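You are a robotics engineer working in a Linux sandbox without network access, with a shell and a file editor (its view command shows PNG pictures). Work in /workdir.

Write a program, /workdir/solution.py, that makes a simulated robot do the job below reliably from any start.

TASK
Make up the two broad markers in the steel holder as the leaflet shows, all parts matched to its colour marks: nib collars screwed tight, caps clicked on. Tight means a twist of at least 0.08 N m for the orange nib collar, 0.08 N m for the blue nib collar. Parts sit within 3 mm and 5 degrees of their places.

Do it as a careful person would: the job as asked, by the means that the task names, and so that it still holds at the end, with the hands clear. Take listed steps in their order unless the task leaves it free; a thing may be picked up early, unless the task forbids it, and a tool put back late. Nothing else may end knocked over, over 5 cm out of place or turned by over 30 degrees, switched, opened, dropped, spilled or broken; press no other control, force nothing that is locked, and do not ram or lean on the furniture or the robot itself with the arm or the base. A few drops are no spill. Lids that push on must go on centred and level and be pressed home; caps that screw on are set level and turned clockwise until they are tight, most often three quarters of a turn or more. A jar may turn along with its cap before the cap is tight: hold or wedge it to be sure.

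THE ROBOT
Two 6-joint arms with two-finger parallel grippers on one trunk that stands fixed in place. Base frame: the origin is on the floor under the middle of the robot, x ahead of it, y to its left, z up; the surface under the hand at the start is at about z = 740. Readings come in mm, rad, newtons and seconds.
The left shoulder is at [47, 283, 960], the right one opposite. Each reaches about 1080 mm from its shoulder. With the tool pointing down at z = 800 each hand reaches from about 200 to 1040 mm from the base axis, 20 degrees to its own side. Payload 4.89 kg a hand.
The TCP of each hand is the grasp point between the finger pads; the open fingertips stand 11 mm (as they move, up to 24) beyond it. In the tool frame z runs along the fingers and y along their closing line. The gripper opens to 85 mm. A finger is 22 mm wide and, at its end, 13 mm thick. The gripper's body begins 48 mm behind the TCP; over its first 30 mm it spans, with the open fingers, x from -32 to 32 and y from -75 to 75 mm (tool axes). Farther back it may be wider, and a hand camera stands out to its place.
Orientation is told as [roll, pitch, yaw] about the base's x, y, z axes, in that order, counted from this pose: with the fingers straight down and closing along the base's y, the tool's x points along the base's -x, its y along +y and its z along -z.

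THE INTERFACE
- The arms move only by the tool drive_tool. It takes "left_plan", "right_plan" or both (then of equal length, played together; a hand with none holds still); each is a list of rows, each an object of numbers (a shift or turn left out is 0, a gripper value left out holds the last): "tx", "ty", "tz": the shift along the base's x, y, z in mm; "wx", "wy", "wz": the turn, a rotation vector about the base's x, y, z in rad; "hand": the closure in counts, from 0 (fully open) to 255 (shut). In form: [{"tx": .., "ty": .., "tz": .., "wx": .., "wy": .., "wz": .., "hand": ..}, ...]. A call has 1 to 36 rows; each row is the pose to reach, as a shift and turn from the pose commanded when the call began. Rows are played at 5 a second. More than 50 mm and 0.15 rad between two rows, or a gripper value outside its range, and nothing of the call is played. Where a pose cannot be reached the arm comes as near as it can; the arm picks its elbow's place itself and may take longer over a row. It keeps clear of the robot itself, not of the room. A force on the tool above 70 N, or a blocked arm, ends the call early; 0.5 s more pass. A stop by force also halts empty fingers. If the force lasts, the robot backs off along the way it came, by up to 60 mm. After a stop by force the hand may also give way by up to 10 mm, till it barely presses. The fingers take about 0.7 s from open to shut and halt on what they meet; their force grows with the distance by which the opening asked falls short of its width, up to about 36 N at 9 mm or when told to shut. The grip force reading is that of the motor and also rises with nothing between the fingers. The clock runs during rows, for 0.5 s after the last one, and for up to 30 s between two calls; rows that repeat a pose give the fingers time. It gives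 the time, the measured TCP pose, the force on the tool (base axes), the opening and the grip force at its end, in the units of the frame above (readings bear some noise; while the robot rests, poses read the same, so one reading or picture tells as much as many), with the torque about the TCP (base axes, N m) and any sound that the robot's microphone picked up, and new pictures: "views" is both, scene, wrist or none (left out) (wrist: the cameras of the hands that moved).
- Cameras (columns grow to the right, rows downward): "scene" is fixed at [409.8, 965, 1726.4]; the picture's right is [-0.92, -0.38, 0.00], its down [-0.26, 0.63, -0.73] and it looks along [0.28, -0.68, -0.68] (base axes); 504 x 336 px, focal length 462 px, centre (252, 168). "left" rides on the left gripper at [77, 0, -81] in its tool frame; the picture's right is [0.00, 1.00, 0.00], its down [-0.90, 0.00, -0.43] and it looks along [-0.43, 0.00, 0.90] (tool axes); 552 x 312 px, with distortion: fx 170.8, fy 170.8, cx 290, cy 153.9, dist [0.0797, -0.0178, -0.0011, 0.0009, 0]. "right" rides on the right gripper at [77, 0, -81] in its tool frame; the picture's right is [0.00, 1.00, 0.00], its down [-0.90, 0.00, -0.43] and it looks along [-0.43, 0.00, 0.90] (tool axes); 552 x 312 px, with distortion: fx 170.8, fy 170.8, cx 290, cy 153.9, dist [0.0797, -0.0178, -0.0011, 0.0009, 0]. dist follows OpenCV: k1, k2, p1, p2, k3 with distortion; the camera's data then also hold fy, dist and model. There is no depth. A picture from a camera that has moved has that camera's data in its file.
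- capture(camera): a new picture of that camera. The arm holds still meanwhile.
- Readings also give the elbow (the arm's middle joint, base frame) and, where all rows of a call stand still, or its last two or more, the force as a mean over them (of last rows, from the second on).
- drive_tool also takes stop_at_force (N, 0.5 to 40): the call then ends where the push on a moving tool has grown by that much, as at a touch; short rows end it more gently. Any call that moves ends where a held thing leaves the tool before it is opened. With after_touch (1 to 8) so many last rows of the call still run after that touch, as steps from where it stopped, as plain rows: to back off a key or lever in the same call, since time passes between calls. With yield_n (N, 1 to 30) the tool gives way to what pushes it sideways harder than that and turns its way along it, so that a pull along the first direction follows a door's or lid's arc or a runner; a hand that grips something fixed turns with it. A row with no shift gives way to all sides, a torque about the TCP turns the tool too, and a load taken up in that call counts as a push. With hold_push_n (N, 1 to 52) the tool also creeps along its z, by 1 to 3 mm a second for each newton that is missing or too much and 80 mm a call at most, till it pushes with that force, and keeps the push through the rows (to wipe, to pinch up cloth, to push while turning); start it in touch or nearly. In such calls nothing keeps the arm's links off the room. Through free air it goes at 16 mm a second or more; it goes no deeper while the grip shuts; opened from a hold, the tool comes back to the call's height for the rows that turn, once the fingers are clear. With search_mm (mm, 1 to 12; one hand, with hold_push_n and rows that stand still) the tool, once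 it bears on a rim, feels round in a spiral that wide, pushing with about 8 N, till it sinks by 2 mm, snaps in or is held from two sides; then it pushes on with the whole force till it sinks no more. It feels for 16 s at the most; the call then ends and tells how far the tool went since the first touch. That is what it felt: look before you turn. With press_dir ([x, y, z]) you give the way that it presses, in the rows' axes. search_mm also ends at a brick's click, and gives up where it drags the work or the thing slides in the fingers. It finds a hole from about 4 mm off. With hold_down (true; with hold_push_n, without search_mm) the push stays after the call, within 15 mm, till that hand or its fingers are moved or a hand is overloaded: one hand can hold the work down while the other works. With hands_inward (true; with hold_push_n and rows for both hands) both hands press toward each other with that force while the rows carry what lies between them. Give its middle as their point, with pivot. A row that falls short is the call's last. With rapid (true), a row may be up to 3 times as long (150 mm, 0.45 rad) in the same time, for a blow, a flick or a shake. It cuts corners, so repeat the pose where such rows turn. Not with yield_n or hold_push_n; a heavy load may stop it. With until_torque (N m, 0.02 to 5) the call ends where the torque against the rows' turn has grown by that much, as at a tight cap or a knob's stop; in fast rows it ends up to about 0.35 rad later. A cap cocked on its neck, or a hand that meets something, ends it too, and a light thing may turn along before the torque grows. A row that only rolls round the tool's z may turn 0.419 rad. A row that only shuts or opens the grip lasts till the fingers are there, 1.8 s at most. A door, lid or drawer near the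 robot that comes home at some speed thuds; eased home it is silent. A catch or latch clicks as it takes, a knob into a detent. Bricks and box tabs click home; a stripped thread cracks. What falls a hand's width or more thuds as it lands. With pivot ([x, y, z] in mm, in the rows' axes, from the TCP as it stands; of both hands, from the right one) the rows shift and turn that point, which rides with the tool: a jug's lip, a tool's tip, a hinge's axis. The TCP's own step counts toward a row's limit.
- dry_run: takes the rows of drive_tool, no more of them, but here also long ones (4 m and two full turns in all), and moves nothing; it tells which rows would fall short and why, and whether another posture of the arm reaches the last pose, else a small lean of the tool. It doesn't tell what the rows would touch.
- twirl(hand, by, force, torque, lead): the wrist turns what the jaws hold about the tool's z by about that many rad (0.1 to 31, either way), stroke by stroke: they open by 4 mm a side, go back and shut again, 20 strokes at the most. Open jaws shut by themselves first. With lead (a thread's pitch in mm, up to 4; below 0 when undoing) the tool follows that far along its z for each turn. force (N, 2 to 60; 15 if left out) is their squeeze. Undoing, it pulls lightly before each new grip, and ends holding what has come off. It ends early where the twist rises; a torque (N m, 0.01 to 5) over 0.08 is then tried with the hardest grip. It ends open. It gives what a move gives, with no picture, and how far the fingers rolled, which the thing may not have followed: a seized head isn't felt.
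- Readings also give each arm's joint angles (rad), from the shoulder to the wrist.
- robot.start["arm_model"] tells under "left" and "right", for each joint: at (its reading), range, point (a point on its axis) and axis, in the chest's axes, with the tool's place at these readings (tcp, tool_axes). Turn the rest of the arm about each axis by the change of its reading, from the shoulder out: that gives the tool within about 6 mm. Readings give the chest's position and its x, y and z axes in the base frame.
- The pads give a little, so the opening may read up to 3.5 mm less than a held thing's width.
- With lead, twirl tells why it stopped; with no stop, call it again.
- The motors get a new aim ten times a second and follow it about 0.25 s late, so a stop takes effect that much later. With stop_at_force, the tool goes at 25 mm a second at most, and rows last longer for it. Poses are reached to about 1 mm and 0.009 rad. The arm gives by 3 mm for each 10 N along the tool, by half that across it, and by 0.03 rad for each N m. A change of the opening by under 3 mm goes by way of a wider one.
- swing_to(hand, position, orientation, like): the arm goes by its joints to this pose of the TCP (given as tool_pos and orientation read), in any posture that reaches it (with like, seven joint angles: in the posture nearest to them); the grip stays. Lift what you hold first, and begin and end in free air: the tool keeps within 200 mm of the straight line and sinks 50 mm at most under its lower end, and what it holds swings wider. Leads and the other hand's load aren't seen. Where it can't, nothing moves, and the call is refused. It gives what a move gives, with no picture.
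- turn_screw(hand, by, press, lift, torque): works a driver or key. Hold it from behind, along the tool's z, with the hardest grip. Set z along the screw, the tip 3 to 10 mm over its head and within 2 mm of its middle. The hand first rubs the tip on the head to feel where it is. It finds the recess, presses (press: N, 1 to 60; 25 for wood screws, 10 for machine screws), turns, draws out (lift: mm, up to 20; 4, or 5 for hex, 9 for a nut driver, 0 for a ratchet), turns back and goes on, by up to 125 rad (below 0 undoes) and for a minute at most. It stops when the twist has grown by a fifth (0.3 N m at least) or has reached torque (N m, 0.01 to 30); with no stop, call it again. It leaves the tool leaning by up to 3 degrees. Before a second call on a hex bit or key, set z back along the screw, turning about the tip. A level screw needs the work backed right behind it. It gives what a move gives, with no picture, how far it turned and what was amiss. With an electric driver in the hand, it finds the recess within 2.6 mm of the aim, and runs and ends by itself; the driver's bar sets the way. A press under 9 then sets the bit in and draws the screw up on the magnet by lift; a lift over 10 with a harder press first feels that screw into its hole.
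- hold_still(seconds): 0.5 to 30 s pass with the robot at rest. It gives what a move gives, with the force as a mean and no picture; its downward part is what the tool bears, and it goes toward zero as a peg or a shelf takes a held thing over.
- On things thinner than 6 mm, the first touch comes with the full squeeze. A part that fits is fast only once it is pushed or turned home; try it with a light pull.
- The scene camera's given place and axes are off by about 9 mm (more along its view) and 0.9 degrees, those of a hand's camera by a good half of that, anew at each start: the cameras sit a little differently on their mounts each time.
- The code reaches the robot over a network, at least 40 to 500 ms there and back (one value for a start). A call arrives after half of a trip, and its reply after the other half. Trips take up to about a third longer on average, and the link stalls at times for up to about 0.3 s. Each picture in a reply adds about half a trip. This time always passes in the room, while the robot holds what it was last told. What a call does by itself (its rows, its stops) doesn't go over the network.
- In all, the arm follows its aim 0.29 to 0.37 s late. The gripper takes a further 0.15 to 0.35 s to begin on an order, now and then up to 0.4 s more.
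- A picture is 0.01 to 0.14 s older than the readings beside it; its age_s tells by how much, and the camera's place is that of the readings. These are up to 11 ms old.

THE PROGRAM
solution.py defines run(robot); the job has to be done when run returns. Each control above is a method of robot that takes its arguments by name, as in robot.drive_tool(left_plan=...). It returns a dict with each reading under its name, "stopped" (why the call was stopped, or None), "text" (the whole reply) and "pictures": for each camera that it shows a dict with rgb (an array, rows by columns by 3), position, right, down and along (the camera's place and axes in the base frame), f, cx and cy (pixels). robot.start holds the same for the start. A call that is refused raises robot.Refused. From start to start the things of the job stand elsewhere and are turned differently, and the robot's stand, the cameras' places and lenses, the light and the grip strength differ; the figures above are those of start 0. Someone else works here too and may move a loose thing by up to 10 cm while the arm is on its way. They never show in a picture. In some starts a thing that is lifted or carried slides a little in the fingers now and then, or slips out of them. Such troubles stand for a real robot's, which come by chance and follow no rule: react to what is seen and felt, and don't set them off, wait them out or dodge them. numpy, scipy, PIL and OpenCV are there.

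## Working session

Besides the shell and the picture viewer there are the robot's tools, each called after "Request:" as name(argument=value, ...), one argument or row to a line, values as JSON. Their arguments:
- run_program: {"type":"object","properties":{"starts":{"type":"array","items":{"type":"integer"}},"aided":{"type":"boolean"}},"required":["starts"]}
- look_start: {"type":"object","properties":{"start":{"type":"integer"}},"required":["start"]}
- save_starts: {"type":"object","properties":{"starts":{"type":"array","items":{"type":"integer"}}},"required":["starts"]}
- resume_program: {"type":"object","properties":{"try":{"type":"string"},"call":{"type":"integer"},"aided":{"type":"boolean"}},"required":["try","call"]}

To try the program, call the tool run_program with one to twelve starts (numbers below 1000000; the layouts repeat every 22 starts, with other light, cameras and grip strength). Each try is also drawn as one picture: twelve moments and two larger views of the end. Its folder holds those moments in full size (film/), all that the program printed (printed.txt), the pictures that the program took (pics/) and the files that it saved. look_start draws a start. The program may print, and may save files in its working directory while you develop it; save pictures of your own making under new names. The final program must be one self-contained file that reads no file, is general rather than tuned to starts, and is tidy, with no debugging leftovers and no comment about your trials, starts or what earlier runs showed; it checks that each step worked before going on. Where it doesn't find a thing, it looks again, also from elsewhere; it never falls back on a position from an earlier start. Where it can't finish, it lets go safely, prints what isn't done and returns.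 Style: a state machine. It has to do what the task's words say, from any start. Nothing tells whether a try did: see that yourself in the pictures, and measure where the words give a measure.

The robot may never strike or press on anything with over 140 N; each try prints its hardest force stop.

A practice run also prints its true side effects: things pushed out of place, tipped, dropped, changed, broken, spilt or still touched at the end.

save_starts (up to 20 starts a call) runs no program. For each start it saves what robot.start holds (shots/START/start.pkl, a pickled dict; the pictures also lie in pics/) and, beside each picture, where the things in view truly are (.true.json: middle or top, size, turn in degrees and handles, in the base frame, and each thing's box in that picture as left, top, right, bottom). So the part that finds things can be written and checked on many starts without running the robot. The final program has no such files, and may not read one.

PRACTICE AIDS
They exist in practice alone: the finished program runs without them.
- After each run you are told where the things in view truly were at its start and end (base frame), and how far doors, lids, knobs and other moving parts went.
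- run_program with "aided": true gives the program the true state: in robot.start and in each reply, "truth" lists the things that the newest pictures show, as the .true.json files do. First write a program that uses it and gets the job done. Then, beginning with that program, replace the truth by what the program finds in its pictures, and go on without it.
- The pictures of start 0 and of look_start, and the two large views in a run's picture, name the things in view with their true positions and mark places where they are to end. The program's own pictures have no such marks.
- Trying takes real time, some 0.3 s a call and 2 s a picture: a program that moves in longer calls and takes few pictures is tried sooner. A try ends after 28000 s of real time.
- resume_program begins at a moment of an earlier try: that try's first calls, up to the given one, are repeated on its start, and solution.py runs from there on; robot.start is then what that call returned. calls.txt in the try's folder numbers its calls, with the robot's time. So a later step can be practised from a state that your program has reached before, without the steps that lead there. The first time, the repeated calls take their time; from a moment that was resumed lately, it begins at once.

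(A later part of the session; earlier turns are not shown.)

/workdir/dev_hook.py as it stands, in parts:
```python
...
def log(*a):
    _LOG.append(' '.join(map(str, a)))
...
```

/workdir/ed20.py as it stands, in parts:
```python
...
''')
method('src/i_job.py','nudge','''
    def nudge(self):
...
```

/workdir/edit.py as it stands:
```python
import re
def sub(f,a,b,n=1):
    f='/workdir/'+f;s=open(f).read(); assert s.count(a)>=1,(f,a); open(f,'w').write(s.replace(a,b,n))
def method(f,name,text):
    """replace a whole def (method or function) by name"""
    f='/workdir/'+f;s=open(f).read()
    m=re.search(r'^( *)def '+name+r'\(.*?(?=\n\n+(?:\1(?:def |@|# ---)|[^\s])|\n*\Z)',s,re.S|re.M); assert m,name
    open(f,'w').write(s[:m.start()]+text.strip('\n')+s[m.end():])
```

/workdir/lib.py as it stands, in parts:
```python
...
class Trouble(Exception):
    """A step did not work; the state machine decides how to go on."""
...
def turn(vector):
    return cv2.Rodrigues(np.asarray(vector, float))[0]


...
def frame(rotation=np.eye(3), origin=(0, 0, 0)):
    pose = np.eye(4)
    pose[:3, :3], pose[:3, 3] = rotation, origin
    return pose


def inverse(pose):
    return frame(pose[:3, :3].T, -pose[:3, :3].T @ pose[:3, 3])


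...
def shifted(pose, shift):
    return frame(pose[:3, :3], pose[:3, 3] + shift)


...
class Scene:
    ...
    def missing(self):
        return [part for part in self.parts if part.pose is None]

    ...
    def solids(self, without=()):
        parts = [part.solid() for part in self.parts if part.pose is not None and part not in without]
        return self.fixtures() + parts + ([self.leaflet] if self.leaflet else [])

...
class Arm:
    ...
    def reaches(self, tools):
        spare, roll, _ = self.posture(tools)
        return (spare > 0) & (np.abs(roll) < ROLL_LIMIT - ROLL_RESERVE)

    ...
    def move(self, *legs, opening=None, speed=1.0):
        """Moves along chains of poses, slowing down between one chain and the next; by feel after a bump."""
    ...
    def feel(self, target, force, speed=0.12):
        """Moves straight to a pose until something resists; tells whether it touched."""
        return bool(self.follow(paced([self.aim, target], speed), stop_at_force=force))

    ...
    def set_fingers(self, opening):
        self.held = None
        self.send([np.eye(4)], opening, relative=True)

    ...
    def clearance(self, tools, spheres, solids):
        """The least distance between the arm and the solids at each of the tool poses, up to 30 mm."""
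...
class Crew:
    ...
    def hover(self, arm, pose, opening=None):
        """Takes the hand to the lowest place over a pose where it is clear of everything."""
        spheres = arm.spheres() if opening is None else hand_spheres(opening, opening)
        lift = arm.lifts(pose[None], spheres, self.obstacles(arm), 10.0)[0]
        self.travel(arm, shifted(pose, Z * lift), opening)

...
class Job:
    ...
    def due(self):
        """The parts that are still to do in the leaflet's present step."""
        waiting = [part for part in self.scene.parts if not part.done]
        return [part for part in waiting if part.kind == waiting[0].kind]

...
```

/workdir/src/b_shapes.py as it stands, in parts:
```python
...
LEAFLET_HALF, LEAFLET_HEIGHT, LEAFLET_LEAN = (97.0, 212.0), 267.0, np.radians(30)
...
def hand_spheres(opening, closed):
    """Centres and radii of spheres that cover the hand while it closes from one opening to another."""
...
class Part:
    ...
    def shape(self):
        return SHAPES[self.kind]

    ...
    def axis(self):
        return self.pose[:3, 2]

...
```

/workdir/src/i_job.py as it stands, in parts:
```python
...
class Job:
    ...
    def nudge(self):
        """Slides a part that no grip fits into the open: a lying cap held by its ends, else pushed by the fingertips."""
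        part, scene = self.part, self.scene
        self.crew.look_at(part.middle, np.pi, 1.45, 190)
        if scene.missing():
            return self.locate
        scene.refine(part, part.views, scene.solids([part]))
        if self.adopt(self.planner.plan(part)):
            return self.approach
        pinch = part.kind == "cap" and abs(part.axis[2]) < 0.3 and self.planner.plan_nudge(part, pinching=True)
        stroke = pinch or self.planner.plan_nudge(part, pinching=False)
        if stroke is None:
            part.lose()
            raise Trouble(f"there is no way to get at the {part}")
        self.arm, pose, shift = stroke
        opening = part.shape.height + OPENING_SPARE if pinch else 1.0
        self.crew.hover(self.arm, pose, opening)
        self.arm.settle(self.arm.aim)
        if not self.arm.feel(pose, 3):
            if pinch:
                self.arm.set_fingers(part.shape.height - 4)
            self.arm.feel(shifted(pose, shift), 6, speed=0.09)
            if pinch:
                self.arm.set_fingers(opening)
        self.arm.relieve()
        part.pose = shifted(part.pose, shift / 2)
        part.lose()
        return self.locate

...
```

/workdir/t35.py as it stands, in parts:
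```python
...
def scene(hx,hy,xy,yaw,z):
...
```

```bash
cd /workdir; cat src/g_plan.py src/h_crew.py; cat build.sh; cat inject3.py; cat dev_hook.py
```

```text
# ---------------------------------------------------------------- planning

LEAST_CLEARANCE, STEEPEST_LEAN, LEG_COST = 2.4, np.radians(92), 4.0


@functools.cache
def grips_for(kind):
    """Ways to hold a kind of part across its axis: its poses in the tool's frame, and a cost for each."""
    shape = SHAPES[kind]
    tip, stations = fingertip(shape.width), np.arange(shape.hold[0] + 0.5, shape.hold[1], 1.0)
    grips, costs = [], []
    for degrees in range(-165, 181, 15):
        rotation = turn(Y * np.radians(180 - degrees))
        depths = (0,) if degrees % 180 == 0 else (-5, -2, 1, 4, 7, 10, 14, 19)
        heights = np.arange(shape.hold[0] - 2, shape.hold[1] + 3, 5 if depths[0] else 2)
        for depth, height in itertools.product(depths, heights):
            grip = frame(rotation, Z * (tip - depth) - rotation @ Z * height)
            line = carry(grip, stations[:, None] * Z)
            inside = np.min([11 - np.abs(line[:, 0]), tip - line[:, 2], line[:, 2] - tip + 37], 0)
            surface = carry(grip, shape.points)
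            crowded = any(((surface > np.add(low, -4)) & (surface < np.add(high, 4))).all(1).any()
                          for low, high in BODY_BOXES)
            length, bite = (inside > 0).sum(), inside.max()
            if length >= 7 and bite > 2 and not crowded:
                grips.append(grip)
                costs.append((max(24 - length, 0) / 9) ** 2 + (max(8 - bite, 0) / 4) ** 2)
    return np.array(grips), np.array(costs)


def line_up(tool, grip, pose, square):
    """The tool pose near the given one at which a part held with this grip lies in the pose."""
    held = tool @ grip
    rotation = turn(turn_onto(held[:3, 2], pose[:3, 2])) @ held[:3, :3]
    if square:
        spin = np.arctan2(*(rotation[:, 0] @ pose[:3, :3])[1::-1])
        rotation = rotation @ turn(-Z * ((spin + np.pi / 4) % (np.pi / 2) - np.pi / 4))
    return frame(rotation, pose[:3, 3]) @ inverse(grip)


def between_pads(grip, shape):
    """The nearest grip that flat pads allow: the part's axis lies in the plane midway between them."""
    rotation = turn(Y * np.arctan2(grip[0, 2], grip[2, 2]))
    return frame(rotation, carry(grip, shape.middle) * (1, 0, 1) - rotation @ shape.middle)


def fingertips_behind(part, way):
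    """Tool poses that set the shut fingertips low behind a part that is to be pushed a way, the best first."""
    corners = carry(part.pose, part.shape.corners)
    spot = part.middle + (((corners - part.middle) @ way).min() - 17) * way
    spot[2], poses = corners[:, 2].min() + 4, []
    for aside, quarter, lean in itertools.product((0, 5, -5, 11, -11), range(4), lean_vectors(0.18, 0.35, 0.6)):
        yaw, size = np.arctan2(way[1], way[0]) + quarter * np.pi / 2, np.linalg.norm(lean)
        tips = tool_pose(spot + aside * np.cross(Z, way) + 13 * size * Z, yaw, lean)
        poses.append((4 * size + 0.3 * abs(aside), tips @ frame(origin=-fingertip(0) * Z)))
    return [pose for _, pose in sorted(poses, key=lambda pose: pose[0])]


def fingertips_astride(part):
    """Tool poses that set the open fingers at the two ends of a lying part, the most upright first."""
    yaw, poses = np.arctan2(part.lead[1], part.lead[0]), []
    for size, sign, quarter in itertools.product(np.arange(6) * 0.16, (1, -1), (1, 3)):
        depth = (part.shape.width / 2 - 4 - 11 * np.sin(size)) / np.cos(size)
        pads = tool_pose(part.middle, yaw + quarter * np.pi / 2, sign * size * part.lead)
        poses.append(pads @ frame(origin=(depth - fingertip(part.shape.height)) * Z))
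    return poses


class Site:
    """A pose of a part, with the cost for each arm and grip to take it there or leave it there.

    Costs start as lower bounds; the clearance is added only for the grips that the search asks about."""

    def __init__(self, pose, shape, grips, arms, solids, lift, rolls=(0,)):
        self.pose, self.arms, self.solids = pose, arms, solids
        self.spheres = hand_spheres(shape.opening, shape.width)
        if shape.square:
            spins = np.arange(4) * np.pi / 2
        elif abs(pose[2, 2]) > 0.99:
            spins = np.arange(24) * np.pi / 12
        else:
            spins = np.arctan2(pose[2, 1], pose[2, 0]) + np.r_[rolls, np.add(rolls, np.pi)]
        self.tools = np.array([pose @ frame(turn(Z * spin)) for spin in spins]) @ np.linalg.inv(grips)[:, None]
        lean = np.arccos(np.clip(-self.tools[..., 2, 2], -1, 1))
        rise_x, rise_y, rise_z, height = np.moveaxis(self.tools[..., 2, :], -1, 0)
        tips, slant = height + fingertip(shape.width) * rise_z - 11 * np.abs(rise_x), np.abs(rise_y)
        middle = carry(pose, shape.middle)
        below = [solid.top for solid in solids if solid.aside(middle) < 0 and solid.top < pose[2, 3] + 1]
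        floor = max(below, default=0)
        usable = (lean < STEEPEST_LEAN) & (slant < 0.26 + max(rolls)) & (tips > floor + LEAST_CLEARANCE)
        raised = self.tools.copy()
        raised[..., 2, 3] += lift
        self.costs = []
        for arm in arms:
            spare, roll, _ = arm.posture(self.tools)
            spare = np.minimum(spare, arm.posture(raised)[0])
            cost = (lean / 0.8) ** 2 + 8 * slant + (np.maximum(25 - spare, 0) / 20) ** 2
            cost += 0.05 * roll ** 2 + np.maximum(np.abs(roll) - 2.3, 0) * 2
            self.costs.append(np.where(usable & (spare > 0) & (np.abs(roll) < ROLL_LIMIT - ROLL_RESERVE), cost, np.inf))
        self.costs = np.array(self.costs)
        self.least, self.checked = self.costs.min(2), np.zeros((len(arms), len(grips)), bool)

    def check(self, arm, grip):
        costs = self.costs[arm, grip]
        possible = np.isfinite(costs)
        clearance = self.arms[arm].clearance(self.tools[grip, possible], self.spheres, self.solids)
        costs[possible] += np.where(clearance > LEAST_CLEARANCE, 3 / np.maximum(clearance - 1.4, 1), np.inf)
        self.least[arm, grip], self.checked[arm, grip] = costs.min(), True

    def tool(self, arm, grip):
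        return self.tools[grip, self.costs[arm, grip].argmin()]


@dataclass
class Leg:
    """One move of a part from where it is to its seat, or to a resting place on the way."""
    arm: Arm
    grip: np.ndarray
    take: np.ndarray
    leave: np.ndarray
    rest: np.ndarray
    cost: float


def cheapest_chain(first, rests, last, grip_costs):
    """The cheapest way from the first site to the last by up to two rests, as (cost, hops).

    Each hop is an arm, a grip and the site that it leads to. With no last site any rest will do."""
    tables = np.array([site.least for site in rests]).reshape(-1, *first.least.shape)
    onward = [last.least if last else tables.min(0, initial=np.inf)]
    choices = [None if last else tables.argmin(0)]
    for _ in range(2 if rests and last else 0):
        totals = tables + (tables + onward[-1] + grip_costs + LEG_COST).min((1, 2))[:, None, None]
        onward.append(totals.min(0))
        choices.append(totals.argmin(0))
    totals = [(first.least + table + grip_costs).min() for table in onward]
    hops, site = [], first
    for level in range(int(np.argmin(totals)), -1, -1):
        arm, grip = np.unravel_index((site.least + onward[level] + grip_costs).argmin(), site.least.shape)
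        site = last if choices[level] is None else rests[choices[level][arm, grip]]
        hops.append((arm, grip, site))
    return min(totals), hops


class Planner:
    """Chooses the arm, the grip and, where one grip won't do, the resting places for a part."""

    def __init__(self, scene, arms):
        self.scene, self.arms = scene, arms

    def resting_poses(self, part):
        scene, shape = self.scene, part.shape
        places = itertools.product(range(-45, 131, 15), [y for y in range(-330, 331, 15) if not 178 < abs(y) < 285])
        places = carry(scene.holder.pose, [(x, y, 0) for x, y in places])
        places[:, 2] = scene.level(places)
        room = np.min([solid.aside(places) for solid in scene.solids([part])[2:]], 0)
        others = [other.pose for other in scene.parts if other is not part and other.pose is not None]
        slots = scene.slots() if part.kind == "cartridge" else []
        poses = [slot for slot in slots if all(apart(other, slot)[0] > 20 for other in others)]
        for arm in self.arms:
            merit = np.minimum(room, 110) - 0.2 * np.linalg.norm(places[:, :2] - (700, 170 * arm.sign), axis=1)
            merit += scene.random.exponential(10.0 * max(part.failures - 1, 0), len(places))
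            place = places[np.where(room > shape.height / 2 + 12, merit, -np.inf).argmax()]
            stands = [] if part.kind == "cartridge" else [(0, 0), (np.pi / 4, 0)][:1 + shape.square]
            for yaw, lean in stands + [(yaw, np.pi / 2) for yaw in np.arange(8) * np.pi / 4]:
                rotation = turn(Z * yaw) @ turn(Y * lean)
                poses.append(frame(rotation, place + (shape.width / 2 * Z - rotation @ shape.middle if lean else 0)))
        return poses

    def plan(self, part, to_seat=True, ignoring=()):
        """The next leg for a part that rests somewhere or is in a hand, or None."""
        shape, solids = part.shape, self.scene.solids([part, *ignoring])
        grips, grip_costs = grips_for(part.kind)
        variety = 2.0 * max(part.failures - 1, 0)  # so that what has failed is not tried over and over
        grip_costs = grip_costs + self.scene.random.exponential(variety, len(grips))
        holding = next((arm for arm in self.arms if arm.held is part), None)
        if holding:
            grips, grip_costs = np.r_[[between_pads(holding.grip, shape)], grips], np.r_[0, grip_costs]
        first = Site(part.pose, shape, grips, self.arms, solids, 70, rolls=(0, 0.2, -0.2, 0.4, -0.4))
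        if holding:
            first.least[:], first.checked[:] = np.inf, True
            first.least[self.arms.index(holding), 0] = 0
        last, cost, hops = None, np.inf, []
        if to_seat:
            seat, near = self.scene.release_pose(part), self.scene.round_seat(part)
            last = Site(seat, shape, grips, self.arms, near, shape.entry + 30)
            cost, hops = self.search(first, [], last, grip_costs)
        if cost > LEG_COST + 3:
            poses = [pose for pose in self.resting_poses(part) if to_seat or holding or apart(pose, part.pose)[0] > 90]
            rests = [Site(pose, shape, grips, self.arms, solids, 70) for pose in poses]
            cost, hops = self.search(first, rests, last, grip_costs)
        if not np.isfinite(cost):
            return None
        arm, grip, site = hops[0]
        rest = None if site is last else site.pose
        return Leg(self.arms[arm], grips[grip], first.tool(arm, grip), site.tool(arm, grip), rest, cost)

    def strokes(self, part):
        """Level shifts that would bring a part into the open, the best first.

        A round part that is pushed sideways may roll away."""
        points, rolling = carry(part.pose, part.shape.points), not (part.standing or part.shape.square)
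        walls = [solid for solid in self.scene.solids([part]) if solid.top > points[:, 2].min() + 3]
        holder, strokes = self.scene.holder, []
        for length, step in itertools.product((40, 70, 100, 130), range(16)):
            shift = length * turn(Z * (holder.place[3] + step * np.pi / 8)) @ X
            end, swept = part.middle + shift, points + np.linspace(0.2, 1, 9)[:, None, None] * shift
            if end[0] > min(holder.place[0] - 80, part.middle[0]):
                jam = -min(min(wall.distance(swept).min() for wall in walls), 0)
                room = np.clip(min(wall.aside(end) for wall in walls) - part.shape.width / 2, 20, 38)
                merit = 2 * room - 1.5 * jam - 0.06 * length - 0.1 * rolling * abs(np.cross(part.lead, shift)[2])
                strokes.append((merit + self.scene.random.exponential(2 * part.failures), shift))
        return [shift for _, shift in sorted(strokes, key=lambda stroke: -stroke[0])]

    def plan_nudge(self, part, pinching):
        """An arm, a pose of its fingers astride or behind the part, and the shift that frees the part; or None."""
        solids, length = self.scene.solids([part]), part.shape.height
        spheres = hand_spheres(length + OPENING_SPARE, length) if pinching else hand_spheres(0, 0)
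        for shift in self.strokes(part):
            steps = [70 * Z, *np.linspace(0 * Z, shift, 6)]
            tools = fingertips_astride(part) if pinching else fingertips_behind(part, unit(shift))
            for tool, arm in itertools.product(tools, self.arms):
                way = np.array([shifted(tool, step) for step in steps])
                checks = ((way[1:2], solids), (way[1:2], [part.solid()]), (way, solids))
                clear = (arm.clearance(poses, spheres, near).min() > LEAST_CLEARANCE for poses, near in checks)
                if arm.reaches(way).all() and all(clear):
                    return arm, tool, shift
        return None

    @staticmethod
    def search(first, rests, last, grip_costs):
        while True:
            cost, hops = cheapest_chain(first, rests, last, grip_costs)
            starts = [first] + [site for _, _, site in hops]
            pending = [(site, arm, grip) for start, (arm, grip, end) in zip(starts, hops)
                       for site in (start, end) if not site.checked[arm, grip]]
            if not pending or not np.isfinite(cost):
                return cost, hops
            for site, arm, grip in pending:
                if not site.checked[arm, grip]:
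                    site.check(arm, grip)


# ---------------------------------------------------------------- moving about and looking

BLANKET = Solid(np.zeros(3), 0.0, (3000, 3000), TABLE_GUESS + 110)  # covers whatever may stand unseen on the table
VIEW_TURNS = np.array([tool_pose((0, 0, 0), k * np.pi / 8, lean)
                       for k in range(16) for lean in lean_vectors(0.35, 0.7)])
CARRY_SPEED, SAFE_STRIP = 0.4, (-60, 120)  # the strip runs across the table, before and behind the holder


class Crew:
    """Both arms at the table. One moves at a time, and each picture keeps the scene up to date."""

    def __init__(self, robot, scene):
        self.scene, self.arms = scene, [Arm(robot, side) for side in SIDES]
        for arm in self.arms:
            scene.take_in(arm.view(robot.start))

    def obstacles(self, arm):
        if self.scene.holder is None:
            return [BLANKET]
        return self.scene.solids([arm.held]) + [BLANKET] * bool(self.scene.missing())

    def travel(self, arm, goal, opening=None):
        """Parks the other arm, then takes this one up, across and down to a pose."""
        for other in self.arms:
            if other is not arm:
                self.park(other)
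        self.fly(arm, goal, opening)

    def park(self, arm):
        if not arm.parked:
            self.fly(arm, arm.home)

    def fly(self, arm, goal, opening=None):
        """Takes the first free way, or with a part in the hand the one that keeps it lowest, and slowly."""
        chains = arm.routes(goal, self.obstacles(arm), arm.spheres(opening))
        chain = min(chains, key=lambda chain: self.hazard(arm, chain), default=None) if arm.held else next(chains, None)
        if chain is None:
            raise Trouble(f"the {arm.side} arm finds no free way")
        if apart(arm.aim, chain[0])[0] > 2:
            arm.move(chain[:1], speed=0.25)
        arm.move(chain[1:], [goal], opening=opening, speed=CARRY_SPEED if arm.held else 1.0)

    def hazard(self, arm, chain):
        """How high a chain of poses carries the held part, and how near the table's front edge or the leaflet."""
        x, _, z = np.array([carry(pose @ arm.grip, arm.held.shape.corners).min(0) for pose in chain[1:]]).T
        steps = [shift / ROW_SHIFT + angle / ROW_TURN for shift, angle in map(apart, chain, chain[1:])]
        ahead = x - self.scene.holder.place[0]
        return np.dot(z - TABLE_GUESS + np.abs(ahead - np.clip(ahead, *SAFE_STRIP)), steps)

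    def hover(self, arm, pose, opening=None):
        """Takes the hand to the lowest place over a pose where it is clear of everything."""
        spheres = arm.spheres() if opening is None else hand_spheres(opening, opening)
        lift = arm.lifts(pose[None], spheres, self.obstacles(arm), 10.0)[0]
        self.travel(arm, shifted(pose, Z * lift), opening)

    def vantage(self, arm, pose):
        """A place beside a pose, low and within reach, where the held part leaves the view of what is under it free."""
        away = -40 * unit(pose[:3, 0] * (1, 1, 0) - 1e-6 * X)
        places = np.array([shifted(pose, turn(Z * angle) @ away) for angle in (0, 0.7, -0.7, 1.4, -1.4)] + [pose])
        lifts = arm.lifts(places, arm.spheres(), self.obstacles(arm), 16.0)
        places[:, 2, 3] += lifts
        return places[np.argmin(lifts + (0, 12, 12, 24, 24, 36) + 1000 * ~arm.reaches(places))]

    def look(self, arm):
        view = arm.view()
        self.scene.take_in(view, arm.held)
        return view

    def look_at(self, point, bearing, elevation, distance, arms=None):
        """Takes a picture of a point from the given direction, or from as near to that as an arm gets."""
        wanted = point + distance * turn(Z * bearing) @ turn(-Y * elevation) @ X
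        options = []
        for arm, retreat in itertools.product(arms or self.arms, range(0, 241, 30)):
            eye = wanted + retreat * unit(arm.shoulder + (300, 0, 150) - wanted)
            cameras, tools = VIEW_TURNS @ arm.mount, VIEW_TURNS.copy()
            tools[:, :3, 3] = eye - cameras[:, :3, 3]
            sight = unit(point - eye) @ cameras[:, :3, :3]
            spare, roll, _ = arm.posture(tools)
            costs = (sight[:, 0] / 0.4) ** 2 + ((sight[:, 1] + 0.1) / 0.25) ** 2 + 4 * (1 + tools[:, 2, 2])
            costs += 0.1 * roll ** 2 + retreat / 20 + arm.parked + np.abs(eye[1] - arm.shoulder[1]) / 200
            usable = np.flatnonzero((spare > 10) & (np.abs(roll) < ROLL_LIMIT - 4 * ROLL_RESERVE) & (sight[:, 2] > 0.7))
            options += [(costs[k], arm, tools[k]) for k in usable[np.argsort(costs[usable])[:12]]]
        for _, arm, tool in sorted(options, key=lambda option: option[0]):
            spheres, solids = arm.spheres(), self.obstacles(arm)
            if arm.clearance(tool[None], spheres, solids)[0] > 18 and any(arm.routes(tool, solids, spheres)):
                self.travel(arm, tool)
                return self.look(arm)
        raise Trouble("no arm can look there")
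#!/bin/bash
# ./build.sh        -> lib.py, and solution.py with the development wrapper
# ./build.sh final  -> solution.py without it
cd /workdir; cat src/[a-y]_*.py > lib.py
if [ "$1" = final ]; then cp lib.py solution.py; else cat lib.py dev_hook.py > solution.py; fi
python3 -c "import solution"


# ================================================================ fault injection (development only): drops near the holder
_ONCE = set()
def _once(key):
    if key in _ONCE: return False
    _ONCE.add(key); log('   !!! INJECT', key); return True
def _patch(cls, name):
    old = getattr(cls, name)
    def deco(f):
        def new(*a, **k): return f(old, *a, **k)
        new.__name__ = name
        setattr(cls, name, new)
    return deco
_G = []
def _rng(job):
    if not _G: _G.append(np.random.default_rng(int(abs(job.robot.start['left_tool_pos'][0] * 1000 + job.robot.start['right_tool_pos'][1] * 10))))
    return _G[0]
@_patch(Job, 'transfer')
def _(old, job):
    g, part, arm = _rng(job), job.part, job.arm
    key = 'drop ' + str(part)
    if (part.kind == 'collar' or str(part) in ('blue cap', 'blue cartridge')) and key not in _ONCE:
        for k in range(60):
            spot = carry(job.scene.holder.pose, (g.uniform(55, 80), g.uniform(-45, 45), -20))
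            pose = shifted(arm.aim, spot - carry(arm.aim @ arm.grip, part.shape.middle))
            a = g.uniform(0, 6.283)
            pose = turned(pose, (0.8 if part.kind != 'cartridge' else 0) * np.array([np.cos(a), np.sin(a), 0]), spot)
            if arm.reaches(shifted(pose, Z * 140)) and arm.reaches(pose): break
        _once(key)
        job.crew.hover(arm, pose)
        held = arm.held
        arm.set_fingers(part.shape.opening)
        if arm.reaches(shifted(arm.aim, Z * 50)): arm.move([shifted(arm.aim, Z * 50)], speed=0.4)
        arm.gap = 0
        arm.held = held
        raise Trouble('injected drop')
    return old(job)


# ================================================================ development wrapper
import pickle, time, traceback, builtins
np.set_printoptions(precision=1, suppress=True, linewidth=200)
_NAMES = {'barrel': 'marker barrel', 'cartridge': 'ink cartridge', 'collar': 'nib collar', 'cap': 'broad marker cap'}
_LOG = []
def log(*a):
    _LOG.append(' '.join(map(str, a)))
def print(*a):
    log('>>>', *a); builtins.print(*a)
class _Spy:
    def __init__(s, robot):
        s.robot, s.Refused, s.start, s.rec, s.truth, s.clock, s.n, s.pics = robot, robot.Refused, robot.start, [], {}, 0, 0, 0
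        s.note(robot.start)
    def note(s, r):
        s.clock = r.get('clock', s.clock)
        for t in r.get('truth') or []:
            s.truth[t['name']] = dict(t, call=s.n)
        c = dict(r)
        s.pics += len(r.get('pictures') or {})
        c['pictures'] = {k: dict(p, rgb=None) for k, p in (r.get('pictures') or {}).items()}
        s.rec.append(c)
    def __getattr__(s, name):
        def call(**kw):
            try:
                r = getattr(s.robot, name)(**kw)
            except s.Refused as e:
                s.rec.append(str(e)); log('   REFUSED', e); raise
            s.n += 1
            s.note(r); s.rec[-1]['kw'] = kw
            side = kw.get('hand') or ('left' if 'left_plan' in kw else 'right')
            extra = [l for l in r['text'].split('\n') if not any(k in l for k in ('_tool_pos', '_orientation', '_force', '_moment', '_gap', '_joint', '_elbow', 'chest', 'clock', 'joints allow', 'mean force', 'picture', '.png', 'camera'))]
            opts = {k[:6]: v for k, v in kw.items() if 'plan' not in k and k not in ('press_dir', 'hand')}
            log('    #%d' % s.n, name[:5], side[0], len(kw.get(side + '_plan', [])), opts or '', np.array(r[side + '_tool_pos']), 'f', np.array(r[side + '_force']), 'gap', r[side + '_finger_gap'], ' | '.join(extra).replace('the force on the tool changed by as much as was asked', 'touch').replace('tool went since the first touch', 'went').split('; the commanded pose')[0][:200], ('pic %d' % s.pics) if r.get('pictures') else '')
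            return r
        return call
def _desc(leg):
    f = lambda T: 'lean %.0f az %.0f yaw %.0f z %.0f' % (np.degrees(np.linalg.norm(lean_and_yaw(T)[0])), np.degrees(np.arctan2(T[1, 2], T[0, 2])) if T[2, 2] > -.999 else 0, np.degrees(lean_and_yaw(T)[1]), T[2, 3])
    return '%s cost %.1f take[%s] leave[%s] %s' % (leg.arm.side, leg.cost, f(leg.take), f(leg.leave), 'SEAT' if leg.rest is None else 'rest %s ax %s' % (leg.rest[:3, 3].round(), leg.rest[:3, 2].round(1)))
def _watch(cls, name, fmt):
    old = getattr(cls, name) if cls else globals()[name]
    def new(*a, **k):
        r = old(*a, **k)
        t = fmt(r, *a, **k)
        if t: log('      .' + name, t)
        return r
    setattr(cls, name, new) if cls else globals().__setitem__(name, new)
_watch(None, 'fit_mounts', lambda r, h, v: '%s place %s' % ((r * 100).round().astype(int), h.place * (1, 1, 1, 57.3)))
_watch(Scene, 'presence', lambda r, s, p, v: r < 0.7 and '%s %.2f' % (p, r))
_watch(Scene, 'track_holder', lambda r, s, *v, **k: '%s %s' % (r, s.holder.place * (1, 1, 1, 57.3)))
_watch(Scene, 'open_end', lambda r, s, p: '%.2f' % r)
_watch(Scene, 'fit_in_seat', lambda r, s, p, v: '%.2f over %.1f at %s' % (r[0], r[1][2, 3] - s.seat(p)[2, 3], r[1][:3, 3]))
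_watch(None, 'best_fit', lambda r, p, poses, *a, **k: len(poses) > 1 and 'n=%d share %.2f' % (len(poses), r[0]))
_watch(Job, 'see_grip', lambda r, j, v, g, *a: '%.2f middle %s pitch %.1f' % (r[0], carry(r[1], j.part.shape.middle), np.degrees(np.arctan2(r[1][0, 2], -r[1][2, 2]))))
_watch(Job, 'adopt', lambda r, j, leg: _desc(leg) if leg else 'none')
_watch(Scene, 'refine', lambda r, s, p, *a: p in s.parts and '%s %.2f %s' % (p, r, p.middle))
_watch(Scene, 'find_part', lambda r, s, p, v: '%s views %d %s' % (p, len(v), None if p.pose is None else (p.middle, p.axis)))
_watch(Job, 'update_grip', lambda r, j, v: '%.1f grip %s' % (r, carry(j.arm.grip, j.part.shape.middle)))
_watch(Scene, 'track_barrel', lambda r, s, c, v: '%s %s' % (r, s.part(c, 'barrel').pose[:3, 3]))
_watch(Planner, 'plan_nudge', lambda r, s, p, pinching: 'none' if r is None else 'pinch ' * pinching + '%s tool %s z %s shift %s' % (r[0].side, r[1][:3, 3], r[1][:3, 2].round(2).tolist(), r[2]))
def _wrap(name):
    old = getattr(Job, name)
    def state(job):
        spy = job.robot
        log('[%.0fs cpu %.0f]' % (spy.clock, time.process_time()), name.upper(), job.part or '')
        try:
            return old(job)
        finally:
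            for p in job.scene.parts if name in ('locate',) else [job.part] if job.part and name != 'choose' else []:
                t = spy.truth.get(p.colour + ' ' + _NAMES[p.kind])
                if t and p.pose is not None:
                    log('      =', p, 'belief-truth', p.middle - t['centre'], 'tilt %.0f/%s' % (np.degrees(angle_between(p.axis, Z)), t['tilt']), 'age', spy.n - t['call'])
            if job.arm and name != 'choose': log('      = aim-pose', job.arm.aim[:3, 3] - job.arm.pose[:3, 3])
    state.__name__ = name
    setattr(Job, name, state)
for _n in 'survey calibrate locate examine choose make_room nudge approach grasp transfer seek_holder let_go lower click release inspect screw press recover give_up finish'.split():
    if hasattr(Job, _n): _wrap(_n)
def run(robot):
    spy = _Spy(robot)
    try:
        Job(spy).run()
    except Exception:
        print(traceback.format_exc()[-900:])
    finally:
        builtins.print('clock %.0f calls %d pics %d cpu %.0f' % (spy.clock, spy.n, spy.pics, time.process_time()))
        open('log.txt', 'w').write('\n'.join(_LOG) + '\n')
        if type(robot).__name__ != 'Replay': pickle.dump(spy.rec, open('rec.pkl', 'wb'))
```

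```bash
cd /workdir; python3 - <<'E'
from edit import sub
sub('src/i_job.py','"""Slides a part that no grip fits into the open: a lying cap held by its ends, else pushed by the fingertips."""','"""Slides a part that no grip fits into the open: a lying cap is held by its ends, all else is pushed."""')
E
awk 'length>120{print FILENAME": "FNR": "length}' src/*.py; cat src/e_scene.py; cat t36.py
```

```text
# ---------------------------------------------------------------- the workplace

PROPPED_LEAN = np.radians(55)  # of a part that has fallen against something


def spin_about_z(points, yaws):
    """The points turned about z by each of the yaws: an array of yaws by points by 3."""
    cos, sin = np.cos(yaws)[:, None], np.sin(yaws)[:, None]
    x, y, z = points.T
    return np.stack([cos * x - sin * y, sin * x + cos * y, z + 0 * cos], -1)


class Scene:
    """What is known about the things on the table."""

    def __init__(self):
        self.holder = self.leaflet = None
        self.parts = [Part(colour, kind) for kind in KINDS for colour in COLOURS]
        self.random = np.random.default_rng(1)

    def part(self, colour, kind):
        return next(part for part in self.parts if (part.colour, part.kind) == (colour, kind))

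    def missing(self):
        return [part for part in self.parts if part.pose is None]

    def fixtures(self):
        boxes = [(0, (3000, 3000), TABLE_LEVEL), (40, (130, 230), BOARD_LEVEL), (0, (39, 82), BOARD_LEVEL + 9),
                 (0, (31, 74), 0), (BLOCK_X, (17, 60), BLOCK_LEVEL)]
        place, pose = self.holder.place, self.holder.pose
        return [Solid(carry(pose, (x, 0, 0)), place[3], half, place[2] + top) for x, half, top in boxes]

    def solids(self, without=()):
        parts = [part.solid() for part in self.parts if part.pose is not None and part not in without]
        return self.fixtures() + parts + ([self.leaflet] if self.leaflet else [])

    def level(self, points):
        """The height of what a thing at these places would rest on."""
        return np.max([np.where(solid.aside(points) < 0, solid.top, 0) for solid in self.fixtures()], 0)

    def slots(self):
        return [self.holder.pose @ frame(origin=(BLOCK_X, y, SLOT_LEVEL)) for y in (SLOT_Y, -SLOT_Y)]

    def seat(self, part):
        """Where the part belongs: in its socket, or on the axis of the barrel that stands there."""
        seat, barrel = self.holder.seat(part.colour, part.kind), self.part(part.colour, "barrel")
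        if barrel.seated:
            seat[:2, 3] = barrel.pose[:2, 3]
        return seat

    def release_pose(self, part):
        """Where the fingers can let go; a cartridge slides the last bit into its barrel by itself."""
        return shifted(self.seat(part), Z * 16 * (part.kind == "cartridge"))

    def round_seat(self, part):
        """The solids round a part's seat, with what is built there cut off where the part will cover it."""
        stack = [other for other in self.parts if other.colour == part.colour and other.seated and other is not part]
        solids = self.solids(stack + [part])
        if stack:
            solids.append(stack[0].solid())
            if part.kind != "cartridge":
                solids[-1].top = self.seat(part)[2, 3]
        return solids

    def take_in(self, view, held=None):
        """Keeps a new picture, and forgets each loose part that is no longer where it was.

        A part that was missed from the same viewpoint before, and found again in its place, is only hidden."""
        for part in self.parts:
            if part.pose is not None and not part.seated and part is not held and self.presence(part, view) < 0.3:
                miss = np.r_[view.eye, part.middle]
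                if all(np.linalg.norm(miss - earlier) > 20 for earlier in part.misses):
                    print(f"the {part} is no longer where it was")
                    part.misses.append(miss)
                    part.lose()
            part.views = part.views[-19:] + [view]
            if part.pose is not None:
                view.paint_out(view.bare, part)

    def presence(self, part, view):
        """The share of the part's coloured surface that shows its colour; 1 where the view can't tell."""
        shape, points = part.shape, carry(part.pose, part.shape.points)
        facing = shape.exposure(unit(view.eye - part.middle)[None] @ part.pose[:3, :3])[0] * shape.coloured
        pixels = view.project(points)
        hits = sample(view.mask[part.colour], pixels)
        seen = facing * sample(view.free, pixels) * np.maximum(sample(view.lit, pixels), hits)
        seen *= in_sight(view, points, self.solids([part]))
        return seen @ hits / seen.sum() if seen.sum() > 0.5 * facing.sum() and view.scale(part.middle) > 0.4 else 1.0

    def track_holder(self, view, reach=12):
        """Follows a shift of the holder by up to some pixels; tells whether it was seen."""
        holder, before, fits = self.holder, self.holder.place, []
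        stayed, moved = (0.0, (1, 1, 0.05, 0.01), 0.0), (holder.best_shift(view, reach)[0], (9, 9, 0.05, 0.03), 0.1)
        for shift, spread, handicap in (stayed, moved):
            share = holder.adjust([view], shifts=[shift], spread=spread)[0] / max(holder.shown(view), 0.3)
            fits.append((share - handicap, holder.place))
            holder.place = before
        share, place = max(fits, key=lambda fit: fit[0])
        if share > 0.45:
            self.move_holder(place)
        return share > 0.45

    def move_holder(self, place):
        """Notes a new place of the holder, and of what stands in it."""
        before, self.holder.place = self.holder.pose, place
        for part in self.parts:
            if part.seated:
                part.pose = self.holder.pose @ inverse(before) @ part.pose

    def track_barrel(self, colour, views):
        """Fits the place of a seated barrel within the play of its socket; tells whether it is there."""
        marker = [part for part in self.parts if part.colour == colour]
        hiding = self.solids(marker)
        return fit_part(marker[0], views, (0.7, 0.7, 0, 0, 0, 0.02), hiding)[0] > 0.35

    def fit_in_seat(self, part, views):
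        """Looks for the part on the axis of its seat; returns the share of its edges that fit, and its pose."""
        seat, solids = self.seat(part), self.round_seat(part)
        spread = (0.7, 0.7, 2, 0.005, 0.005, 0.02 if part.shape.square else 0.4)
        lifted = [shifted(seat, Z * lift) for lift in np.arange(0, part.shape.entry + 4, 4)]
        share, pose = best_fit(part, lifted, views, spread, solids=solids)
        if part.kind == "collar":
            spun = [pose @ frame(turn(Z * k * np.pi / 4)) for k in range(4)]
            share, pose = best_fit(part, spun, views, spread, solids=solids)
        return share, pose

    def set_in_seat(self, part, pose):
        """Notes a seated part's pose. If that is off its socket, the holder has been pushed along."""
        offset = (pose - self.holder.seat(part.colour, part.kind))[:2, 3]
        if np.linalg.norm(offset) > 2.5:
            self.move_holder(self.holder.place + (*offset, 0, 0))
            barrel = self.part(part.colour, "barrel")
            barrel.pose = None if barrel is part else shifted(barrel.pose, (pose - barrel.pose)[:3, 3] * (1, 1, 0))
        part.pose, part.seated = pose, True

    def over_seat(self, part):
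        return part.pose[2, 3] - self.seat(part)[2, 3]

    def find_leaflet(self, views):
        """Searches behind the board for the place where the leaflet's coloured drawings match."""
        best = np.array([*carry(self.holder.pose, (330, 0, 0))[:2], self.holder.place[3]])
        table, lean = self.holder.place[2] + TABLE_LEVEL, LEAFLET_LEAN
        for steps, counts in (((10, 10, 0.07), (15, 28, 8)), ((3, 3, 0.02), (4, 4, 4))):
            places = best + steps * lattice(*(range(-n, n + 1) for n in counts))
            score = 0.0
            for colour, spots in LEAFLET_PRINT.items():
                spots = np.array([(up * np.sin(lean), across, table + up * np.cos(lean)) for across, up in spots])
                points = spin_about_z(spots, places[:, 2]) + (places * (1, 1, 0))[:, None]
                hits, seen = 0.0, 0.5
                for view in views:
                    pixels = view.project(points)
                    hits = hits + sample(cv2.blur(view.mask[colour], (3, 3)) * view.free, pixels)
                    seen = seen + sample(view.free, pixels)
                score = score + (hits / seen).mean(1) / len(COLOURS)
            best = places[score.argmax()]
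        if score.max() > 0.4:
            centre = np.array([*best[:2], table]) + turn(Z * best[2]) @ X * LEAFLET_HALF[0]
            self.leaflet = Leaflet(centre, best[2], LEAFLET_HALF, table + LEAFLET_HEIGHT)
        return self.leaflet is not None

    def evidence(self, view, part):
        """Two maps: where the part's colour is seen and unexplained, and where the picture can tell."""
        telling = view.free * np.maximum(view.lit, view.mask[part.colour])
        for other in self.parts:
            if other is not part and other.pose is not None:
                view.paint_out(telling, other)
        view.paint(telling, self.holder.mark(part.colour), 0)
        for colour in COLOURS:
            if colour != part.colour:
                telling *= 1 - view.mask[colour]
        return view.mask[part.colour] * telling, telling

    def seeds(self, part, views, maps):
        """Places where the views agree that something of the part's colour rests."""
        grid = np.stack(np.meshgrid(np.arange(-230.0, 380, 5), np.arange(-620.0, 620, 5), [0.0]), -1)[:, :, 0]
        grid = carry(self.holder.pose, grid)
        grid[..., 2] = self.level(grid) + part.shape.width / 2
        hits, seen = 0.0, 1.0
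        for view, (coloured, telling) in zip(views, maps):
            pixels = view.project(grid)
            hits, seen = hits + sample(coloured, pixels), seen + sample(telling, pixels)
        votes = cv2.GaussianBlur(hits / seen, (0, 0), part.shape.width / 25)
        if self.leaflet:
            votes[self.leaflet.distance(grid) < 0] = 0
        peaks = (votes > max(0.2, 0.4 * votes.max())) & (votes >= cv2.dilate(votes, np.ones((9, 9))))
        return grid[peaks][np.argsort(-votes[peaks])[:4]]

    def climb(self, part, seed, lean, views, maps):
        """Resting poses near a seed that agree best with the colour maps, each with its agreement."""
        shape, tries = part.shape, 12
        rest = frame(turn(Y * lean)) @ frame(origin=-13 * Z)
        rest = shifted(rest, -Z * carry(rest, shape.corners)[:, 2].min())
        best = np.array([(*seed[:2], yaw) for yaw in np.arange(8 if lean else 3) * np.pi / 4])
        for size in (1.0, 0.8, 0.6, 0.4, 0.25, 0.15):
            steps = self.random.normal(size=(len(best), tries, 3)) * size * (7, 7, 0.3)
            steps[:, 0] = 0
            places = (best[:, None] + steps).reshape(-1, 3)
            origins = np.c_[places[:, :2], self.level(places)]
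            points = spin_about_z(carry(rest, shape.points), places[:, 2]) + origins[:, None]
            axes = spin_about_z(rest[:3, :3].T, places[:, 2])
            gain, area = 0.0, 0.04
            for view, (coloured, telling) in zip(views, maps):
                facing = shape.exposure((axes * unit(view.eye - origins)[:, None]).sum(2))
                pixels = view.project(points)
                hits, seen = sample(coloured, pixels), sample(telling, pixels)
                gain = gain + (facing * np.where(shape.coloured, 2 * hits - seen, -0.7 * hits)).sum(1)
                area = area + (facing * shape.coloured * (0.75 * seen + 0.25)).sum(1)
            winners = np.arange(len(best)) * tries + gain.reshape(-1, tries).argmax(1)
            best = places[winners]
        winners = winners[np.argsort(-gain[winners])[:3 if lean else 1]]
        return [(gain[k] / area[k], frame(turn(Z * places[k, 2]), origins[k]) @ rest) for k in winners]

    def find_part(self, part, views):
        """Searches the whole table for a part; sets its pose if one place fits well."""
        part.pose = None
        solids = self.solids()
        maps = [self.evidence(view, part) for view in views]
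        guesses = [(1.0, slot) for slot in self.slots()] if part.kind == "cartridge" else []
        best, best_share = None, 0.55
        leans = part.shape.leans if part.last_place is None else [*part.shape.leans, PROPPED_LEAN]
        for searching in (False, True):
            for seed in self.seeds(part, views, maps) if searching else ():
                useful = [k for k, view in enumerate(views)
                          if view.sees(seed) and in_sight(view, seed[None], solids)[0]]
                useful = sorted(useful, key=lambda k: np.linalg.norm(views[k].eye - seed))[:8]
                for lean in leans if useful else ():
                    guesses += self.climb(part, seed, lean, [views[k] for k in useful], [maps[k] for k in useful])
            for agreement, pose in sorted(guesses, key=lambda guess: -guess[0])[:3 * len(leans) + 1]:
                trial = Part(part.colour, part.kind, pose)
                share = self.refine(trial, views, solids) if agreement > 0.1 else 0.0
                if share > best_share and min(solid.distance(trial.middle) for solid in solids) > -7:
                    best, best_share = trial.pose, share
            if best is not None:
                break
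            guesses = []
        part.pose = best

    def open_end(self, cap):
        """Above zero if the pictures show the cap's foot to be its open end, below zero if it is the top.

        A closed end is evenly bright; an open one shows a dark bore within a lighter rim."""
        solids, ends = self.solids([cap]), []
        for height, outward in ((0, -cap.axis), (cap.shape.height, cap.axis)):
            middle = carry(cap.pose, prism(circle(4, 8), height, height, circle(8, 8)))
            rim = carry(cap.pose, prism(circle(12.2), height, height, circle(13.0)))
            ratios, weights = [0.75], [1e-6]
            for view in cap.views:
                facing = unit(view.eye - middle[0]) @ outward
                sharpness = facing * view.scale(middle[0])
                if min(sharpness, facing) > 0.45 and view.sees(rim).all() and in_sight(view, middle, solids).all():
                    inner, outer = (sample(view.image.mean(2), view.project(points)) for points in (middle, rim))
                    ratios.append((np.percentile(inner, 35) + 2) / (np.percentile(outer, 35) + 2))
                    weights.append(sharpness ** 3)
            ends.append(np.average(ratios, weights=weights))
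        return ends[1] - ends[0]

    def rested(self, part):
        """The resting pose on a level surface that is nearest to the part's pose."""
        shape, axis = part.shape, part.axis
        lean = min([*shape.leans, np.pi], key=lambda lean: abs(lean - angle_between(axis, Z)))
        rotation = turn(Z * np.arctan2(axis[1], axis[0])) @ turn(Y * lean)
        if not (shape.square and 0 < lean < np.pi):
            rotation = rotation @ turn(Z * np.arctan2(*(part.pose[:3, 0] @ rotation)[1::-1]))
        pose = frame(rotation, part.middle - rotation @ shape.middle)
        corners = carry(pose, shape.corners if lean == np.pi else shape.pieces[0][0])
        levels = self.level(corners)
        if part.kind == "cartridge" and lean in (0, np.pi):
            levels = np.r_[levels, self.slots()[0][2, 3]]
        drops = levels + OUTLINE_INSET - corners[:, 2].min()
        return shifted(pose, Z * drops[np.abs(drops).argmin()])

    def refine(self, part, views, solids):
        """Fits a loose part, resting level if that fits as well; returns the share of its edges that fit."""
        views = sorted([view for view in views if view.sees(carry(part.pose, part.shape.corners)).mean() > 0.3],
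                       key=lambda view: np.linalg.norm(view.eye - part.middle))[:8]
        if part.kind == "cartridge" and not part.standing:  # its sides fit wherever it lies along them
            slid = [shifted(part.pose, slide * part.axis) for slide in range(-30, 31, 6)]
            _, part.pose = best_fit(part, slid, views, (6, 6, 2, 0.1, 0.1, 0.3), solids=solids, reaches=(4, 3, 2, 1.5))
        share, count = fit_part(part, views, (6, 6, 2, 0.1, 0.1, 0.3), solids, reaches=(4, 3, 2, 1.5))
        level = Part(part.colour, part.kind, self.rested(part))
        level_share, _ = fit_part(level, views, (4, 4, 0.1, 0, 0, 0.2), solids)
        if level_share > share - (0.25 if angle_between(part.axis, level.axis) < 0.1 else 0.08):
            part.pose, share = level.pose, level_share
        return share * count / (count + 8)
exec(open('t35.py').read())
for hx,hy,xy,z in ((776,25,(250,70),755.2),(776,25,(250,-20),755.2),(776,-75,(250,70),755.2)):
    job,s,p=scene(hx,hy,xy,1.55,z)
    solids=s.solids([p]);sp=hand_spheres(51,37);print(hx,hy,xy)
    for size in (0.4,0.46,0.52,0.58,0.64,0.72,0.8):
      for quarter in (1,3):
        t=tool_pose(p.middle,1.55+quarter*np.pi/2,-size*p.lead)@frame(origin=(5-fingertip(37))*Z)
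        row=[]
        for arm in job.crew.arms:
            spare,roll,links=arm.posture(np.array([t,shifted(t,70*Z)]))
            c=[arm.clearance(t[None],sp,[q])[0] for q in solids[2:]]
            q=solids[2+np.argmin(c)];cen,rad=arm.body(t[None],sp);k=(q.distance(cen[0])-rad).argmin()-len(sp)
            row.append('%s spare %4.0f %4.0f roll %4.1f clear %5.1f@%d sph %d'%(arm.side[0],*spare,roll[0],min(c),2+np.argmin(c),k))
        print('  z',t[:3,2].round(2).tolist(),'x',t[0,0].round(1),*row)
print(links[0].round(), job.crew.arms[0].hand_length, job.crew.arms[0].wrist_length, job.crew.arms[0].offset)
```

```bash
cd /workdir; cat > inject4.py <<'E'


# ================================================================ fault injection (development only): caps by the leaflet, forced pinch
_ONCE = set()
def _once(key):
    if key in _ONCE: return False
    _ONCE.add(key); log('   !!! INJECT', key); return True
def _patch(cls, name):
    old = getattr(cls, name)
    def deco(f):
        def new(*a, **k): return f(old, *a, **k)
        new.__name__ = name
        setattr(cls, name, new)
    return deco
_G = []
def _rng(job):
    if not _G: _G.append(np.random.default_rng(int(abs(job.robot.start['left_tool_pos'][0] * 1000 + job.robot.start['right_tool_pos'][1] * 10))))
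    return _G[0]
@_patch(Job, 'choose')
def _(old, job):
    if not job.scene.missing():
        for part in job.due():
            if part.kind == 'cap' and not part.seated and abs(part.axis[2]) < 0.3 and part.colour == 'orange' and _once('pinch'):
                job.part = part
                plan = job.planner.plan
                def none(*a, **k):
                    job.planner.plan = plan
                job.planner.plan = none
                return job.nudge
    return old(job)
@_patch(Job, 'transfer')
def _(old, job):
    g, part, arm = _rng(job), job.part, job.arm
    key = 'drop ' + str(part)
    leaflet = job.scene.leaflet
    if str(part) == 'blue cap' and key not in _ONCE and leaflet:
        ok = False
        for k in range(3000):
            spot = leaflet.centre + turn(Z * leaflet.yaw) @ (-LEAFLET_HALF[0] - g.uniform(20, 40), g.uniform(-130, 130), 0)
            spot[2] = 757
            yaw = leaflet.yaw + np.pi / 2 + np.pi * g.integers(2) + g.normal() * 0.15
            rot = turn(Z * yaw) @ turn(Y * np.pi / 2) @ turn(Z * g.uniform(0, 6.283))
            goal = frame(rot, spot - rot @ part.shape.middle)
            pose = goal @ inverse(arm.grip)
            if pose[2, 2] < -0.5 and arm.reaches(shifted(pose, Z * 60)) and arm.reaches(pose) and arm.clearance(pose[None], hand_spheres(part.shape.opening, part.shape.width), job.scene.solids([part]))[0] > -1 + 4 * (k < 2000):
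                ok = True
                break
        _once(key)
        log('   !!! spot', ok, k, spot)
        if ok:
            job.crew.hover(arm, pose)
            arm.feel(pose, 4)
            held = arm.held
            arm.set_fingers(part.shape.opening)
            if arm.reaches(shifted(arm.aim, Z * 50)): arm.move([shifted(arm.aim, Z * 50)], speed=0.4)
            arm.gap = 0
            arm.held = held
            raise Trouble('injected drop')
    return old(job)
E
grep -n "class Solid" -A45 src/b_shapes.py | head -80; grep -n LEAFLET src/b_shapes.py
```

```text
122:class Solid:
123-    """Something to keep clear of, taken as an upright prism with a rounded rectangular footprint."""
124-    centre: np.ndarray
125-    yaw: float
126-    half: tuple
127-    top: float
128-    rounding: float = 0.0
129-
130-    def aside(self, points):
131-        """Horizontal distance of points from the footprint, negative inside."""
132-        x, y = points[..., 0] - self.centre[0], points[..., 1] - self.centre[1]
133-        cos, sin = np.cos(self.yaw), np.sin(self.yaw)
134-        u = np.abs(cos * x + sin * y) - (self.half[0] - self.rounding)
135-        v = np.abs(cos * y - sin * x) - (self.half[1] - self.rounding)
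136-        return np.hypot(np.maximum(u, 0), np.maximum(v, 0)) + np.minimum(np.maximum(u, v), 0) - self.rounding
137-
138-    def distance(self, points):
139-        aside, above = self.aside(points), points[..., 2] - self.top
140-        return np.hypot(np.maximum(aside, 0), np.maximum(above, 0)) + np.minimum(np.maximum(aside, above), 0)
141-
142-    def cover(self, points, margin):
143-        """The height at which points would keep a margin from the solid."""
144-        return np.where(self.aside(points) < margin, self.top + margin, 0)
145-
146-
147-class Leaflet(Solid):
148-    """The leaflet on its stand; its face leans back from the near side of the footprint."""
149-
150-    def face_height(self, points):
151-        ahead = (points[..., :2] - self.centre[:2]) @ (np.cos(self.yaw), np.sin(self.yaw)) + self.half[0]
152-        return self.centre[2] + ahead / np.tan(LEAFLET_LEAN)
153-
154-    def distance(self, points):
155-        return np.maximum(super().distance(points), (points[..., 2] - self.face_height(points)) * np.sin(LEAFLET_LEAN))
156-
157-    def cover(self, points, margin):
158-        return np.minimum(super().cover(points, margin), self.face_height(points) + margin / np.sin(LEAFLET_LEAN))
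159-
160-
161-@dataclass(eq=False)
162-class Part:
163-    colour: str
164-    kind: str
165-    pose: np.ndarray = None
166-    views: list = field(default_factory=list)  # the pictures since it last moved
167-    last_place: np.ndarray = None
10:LEAFLET_HALF, LEAFLET_HEIGHT, LEAFLET_LEAN = (97.0, 212.0), 267.0, np.radians(30)
11:LEAFLET_PRINT = {"orange": [(-90, 69), (51, 116), (51, 100), (58, 40), (117, 129), (69, 204)],
152:        return self.centre[2] + ahead / np.tan(LEAFLET_LEAN)
155:        return np.maximum(super().distance(points), (points[..., 2] - self.face_height(points)) * np.sin(LEAFLET_LEAN))
158:        return np.minimum(super().cover(points, margin), self.face_height(points) + margin / np.sin(LEAFLET_LEAN))
```

```bash
cd /workdir; ./build.sh; cat inject4.py >> solution.py; python3 -c "import solution"
```

```text
(no output)
```

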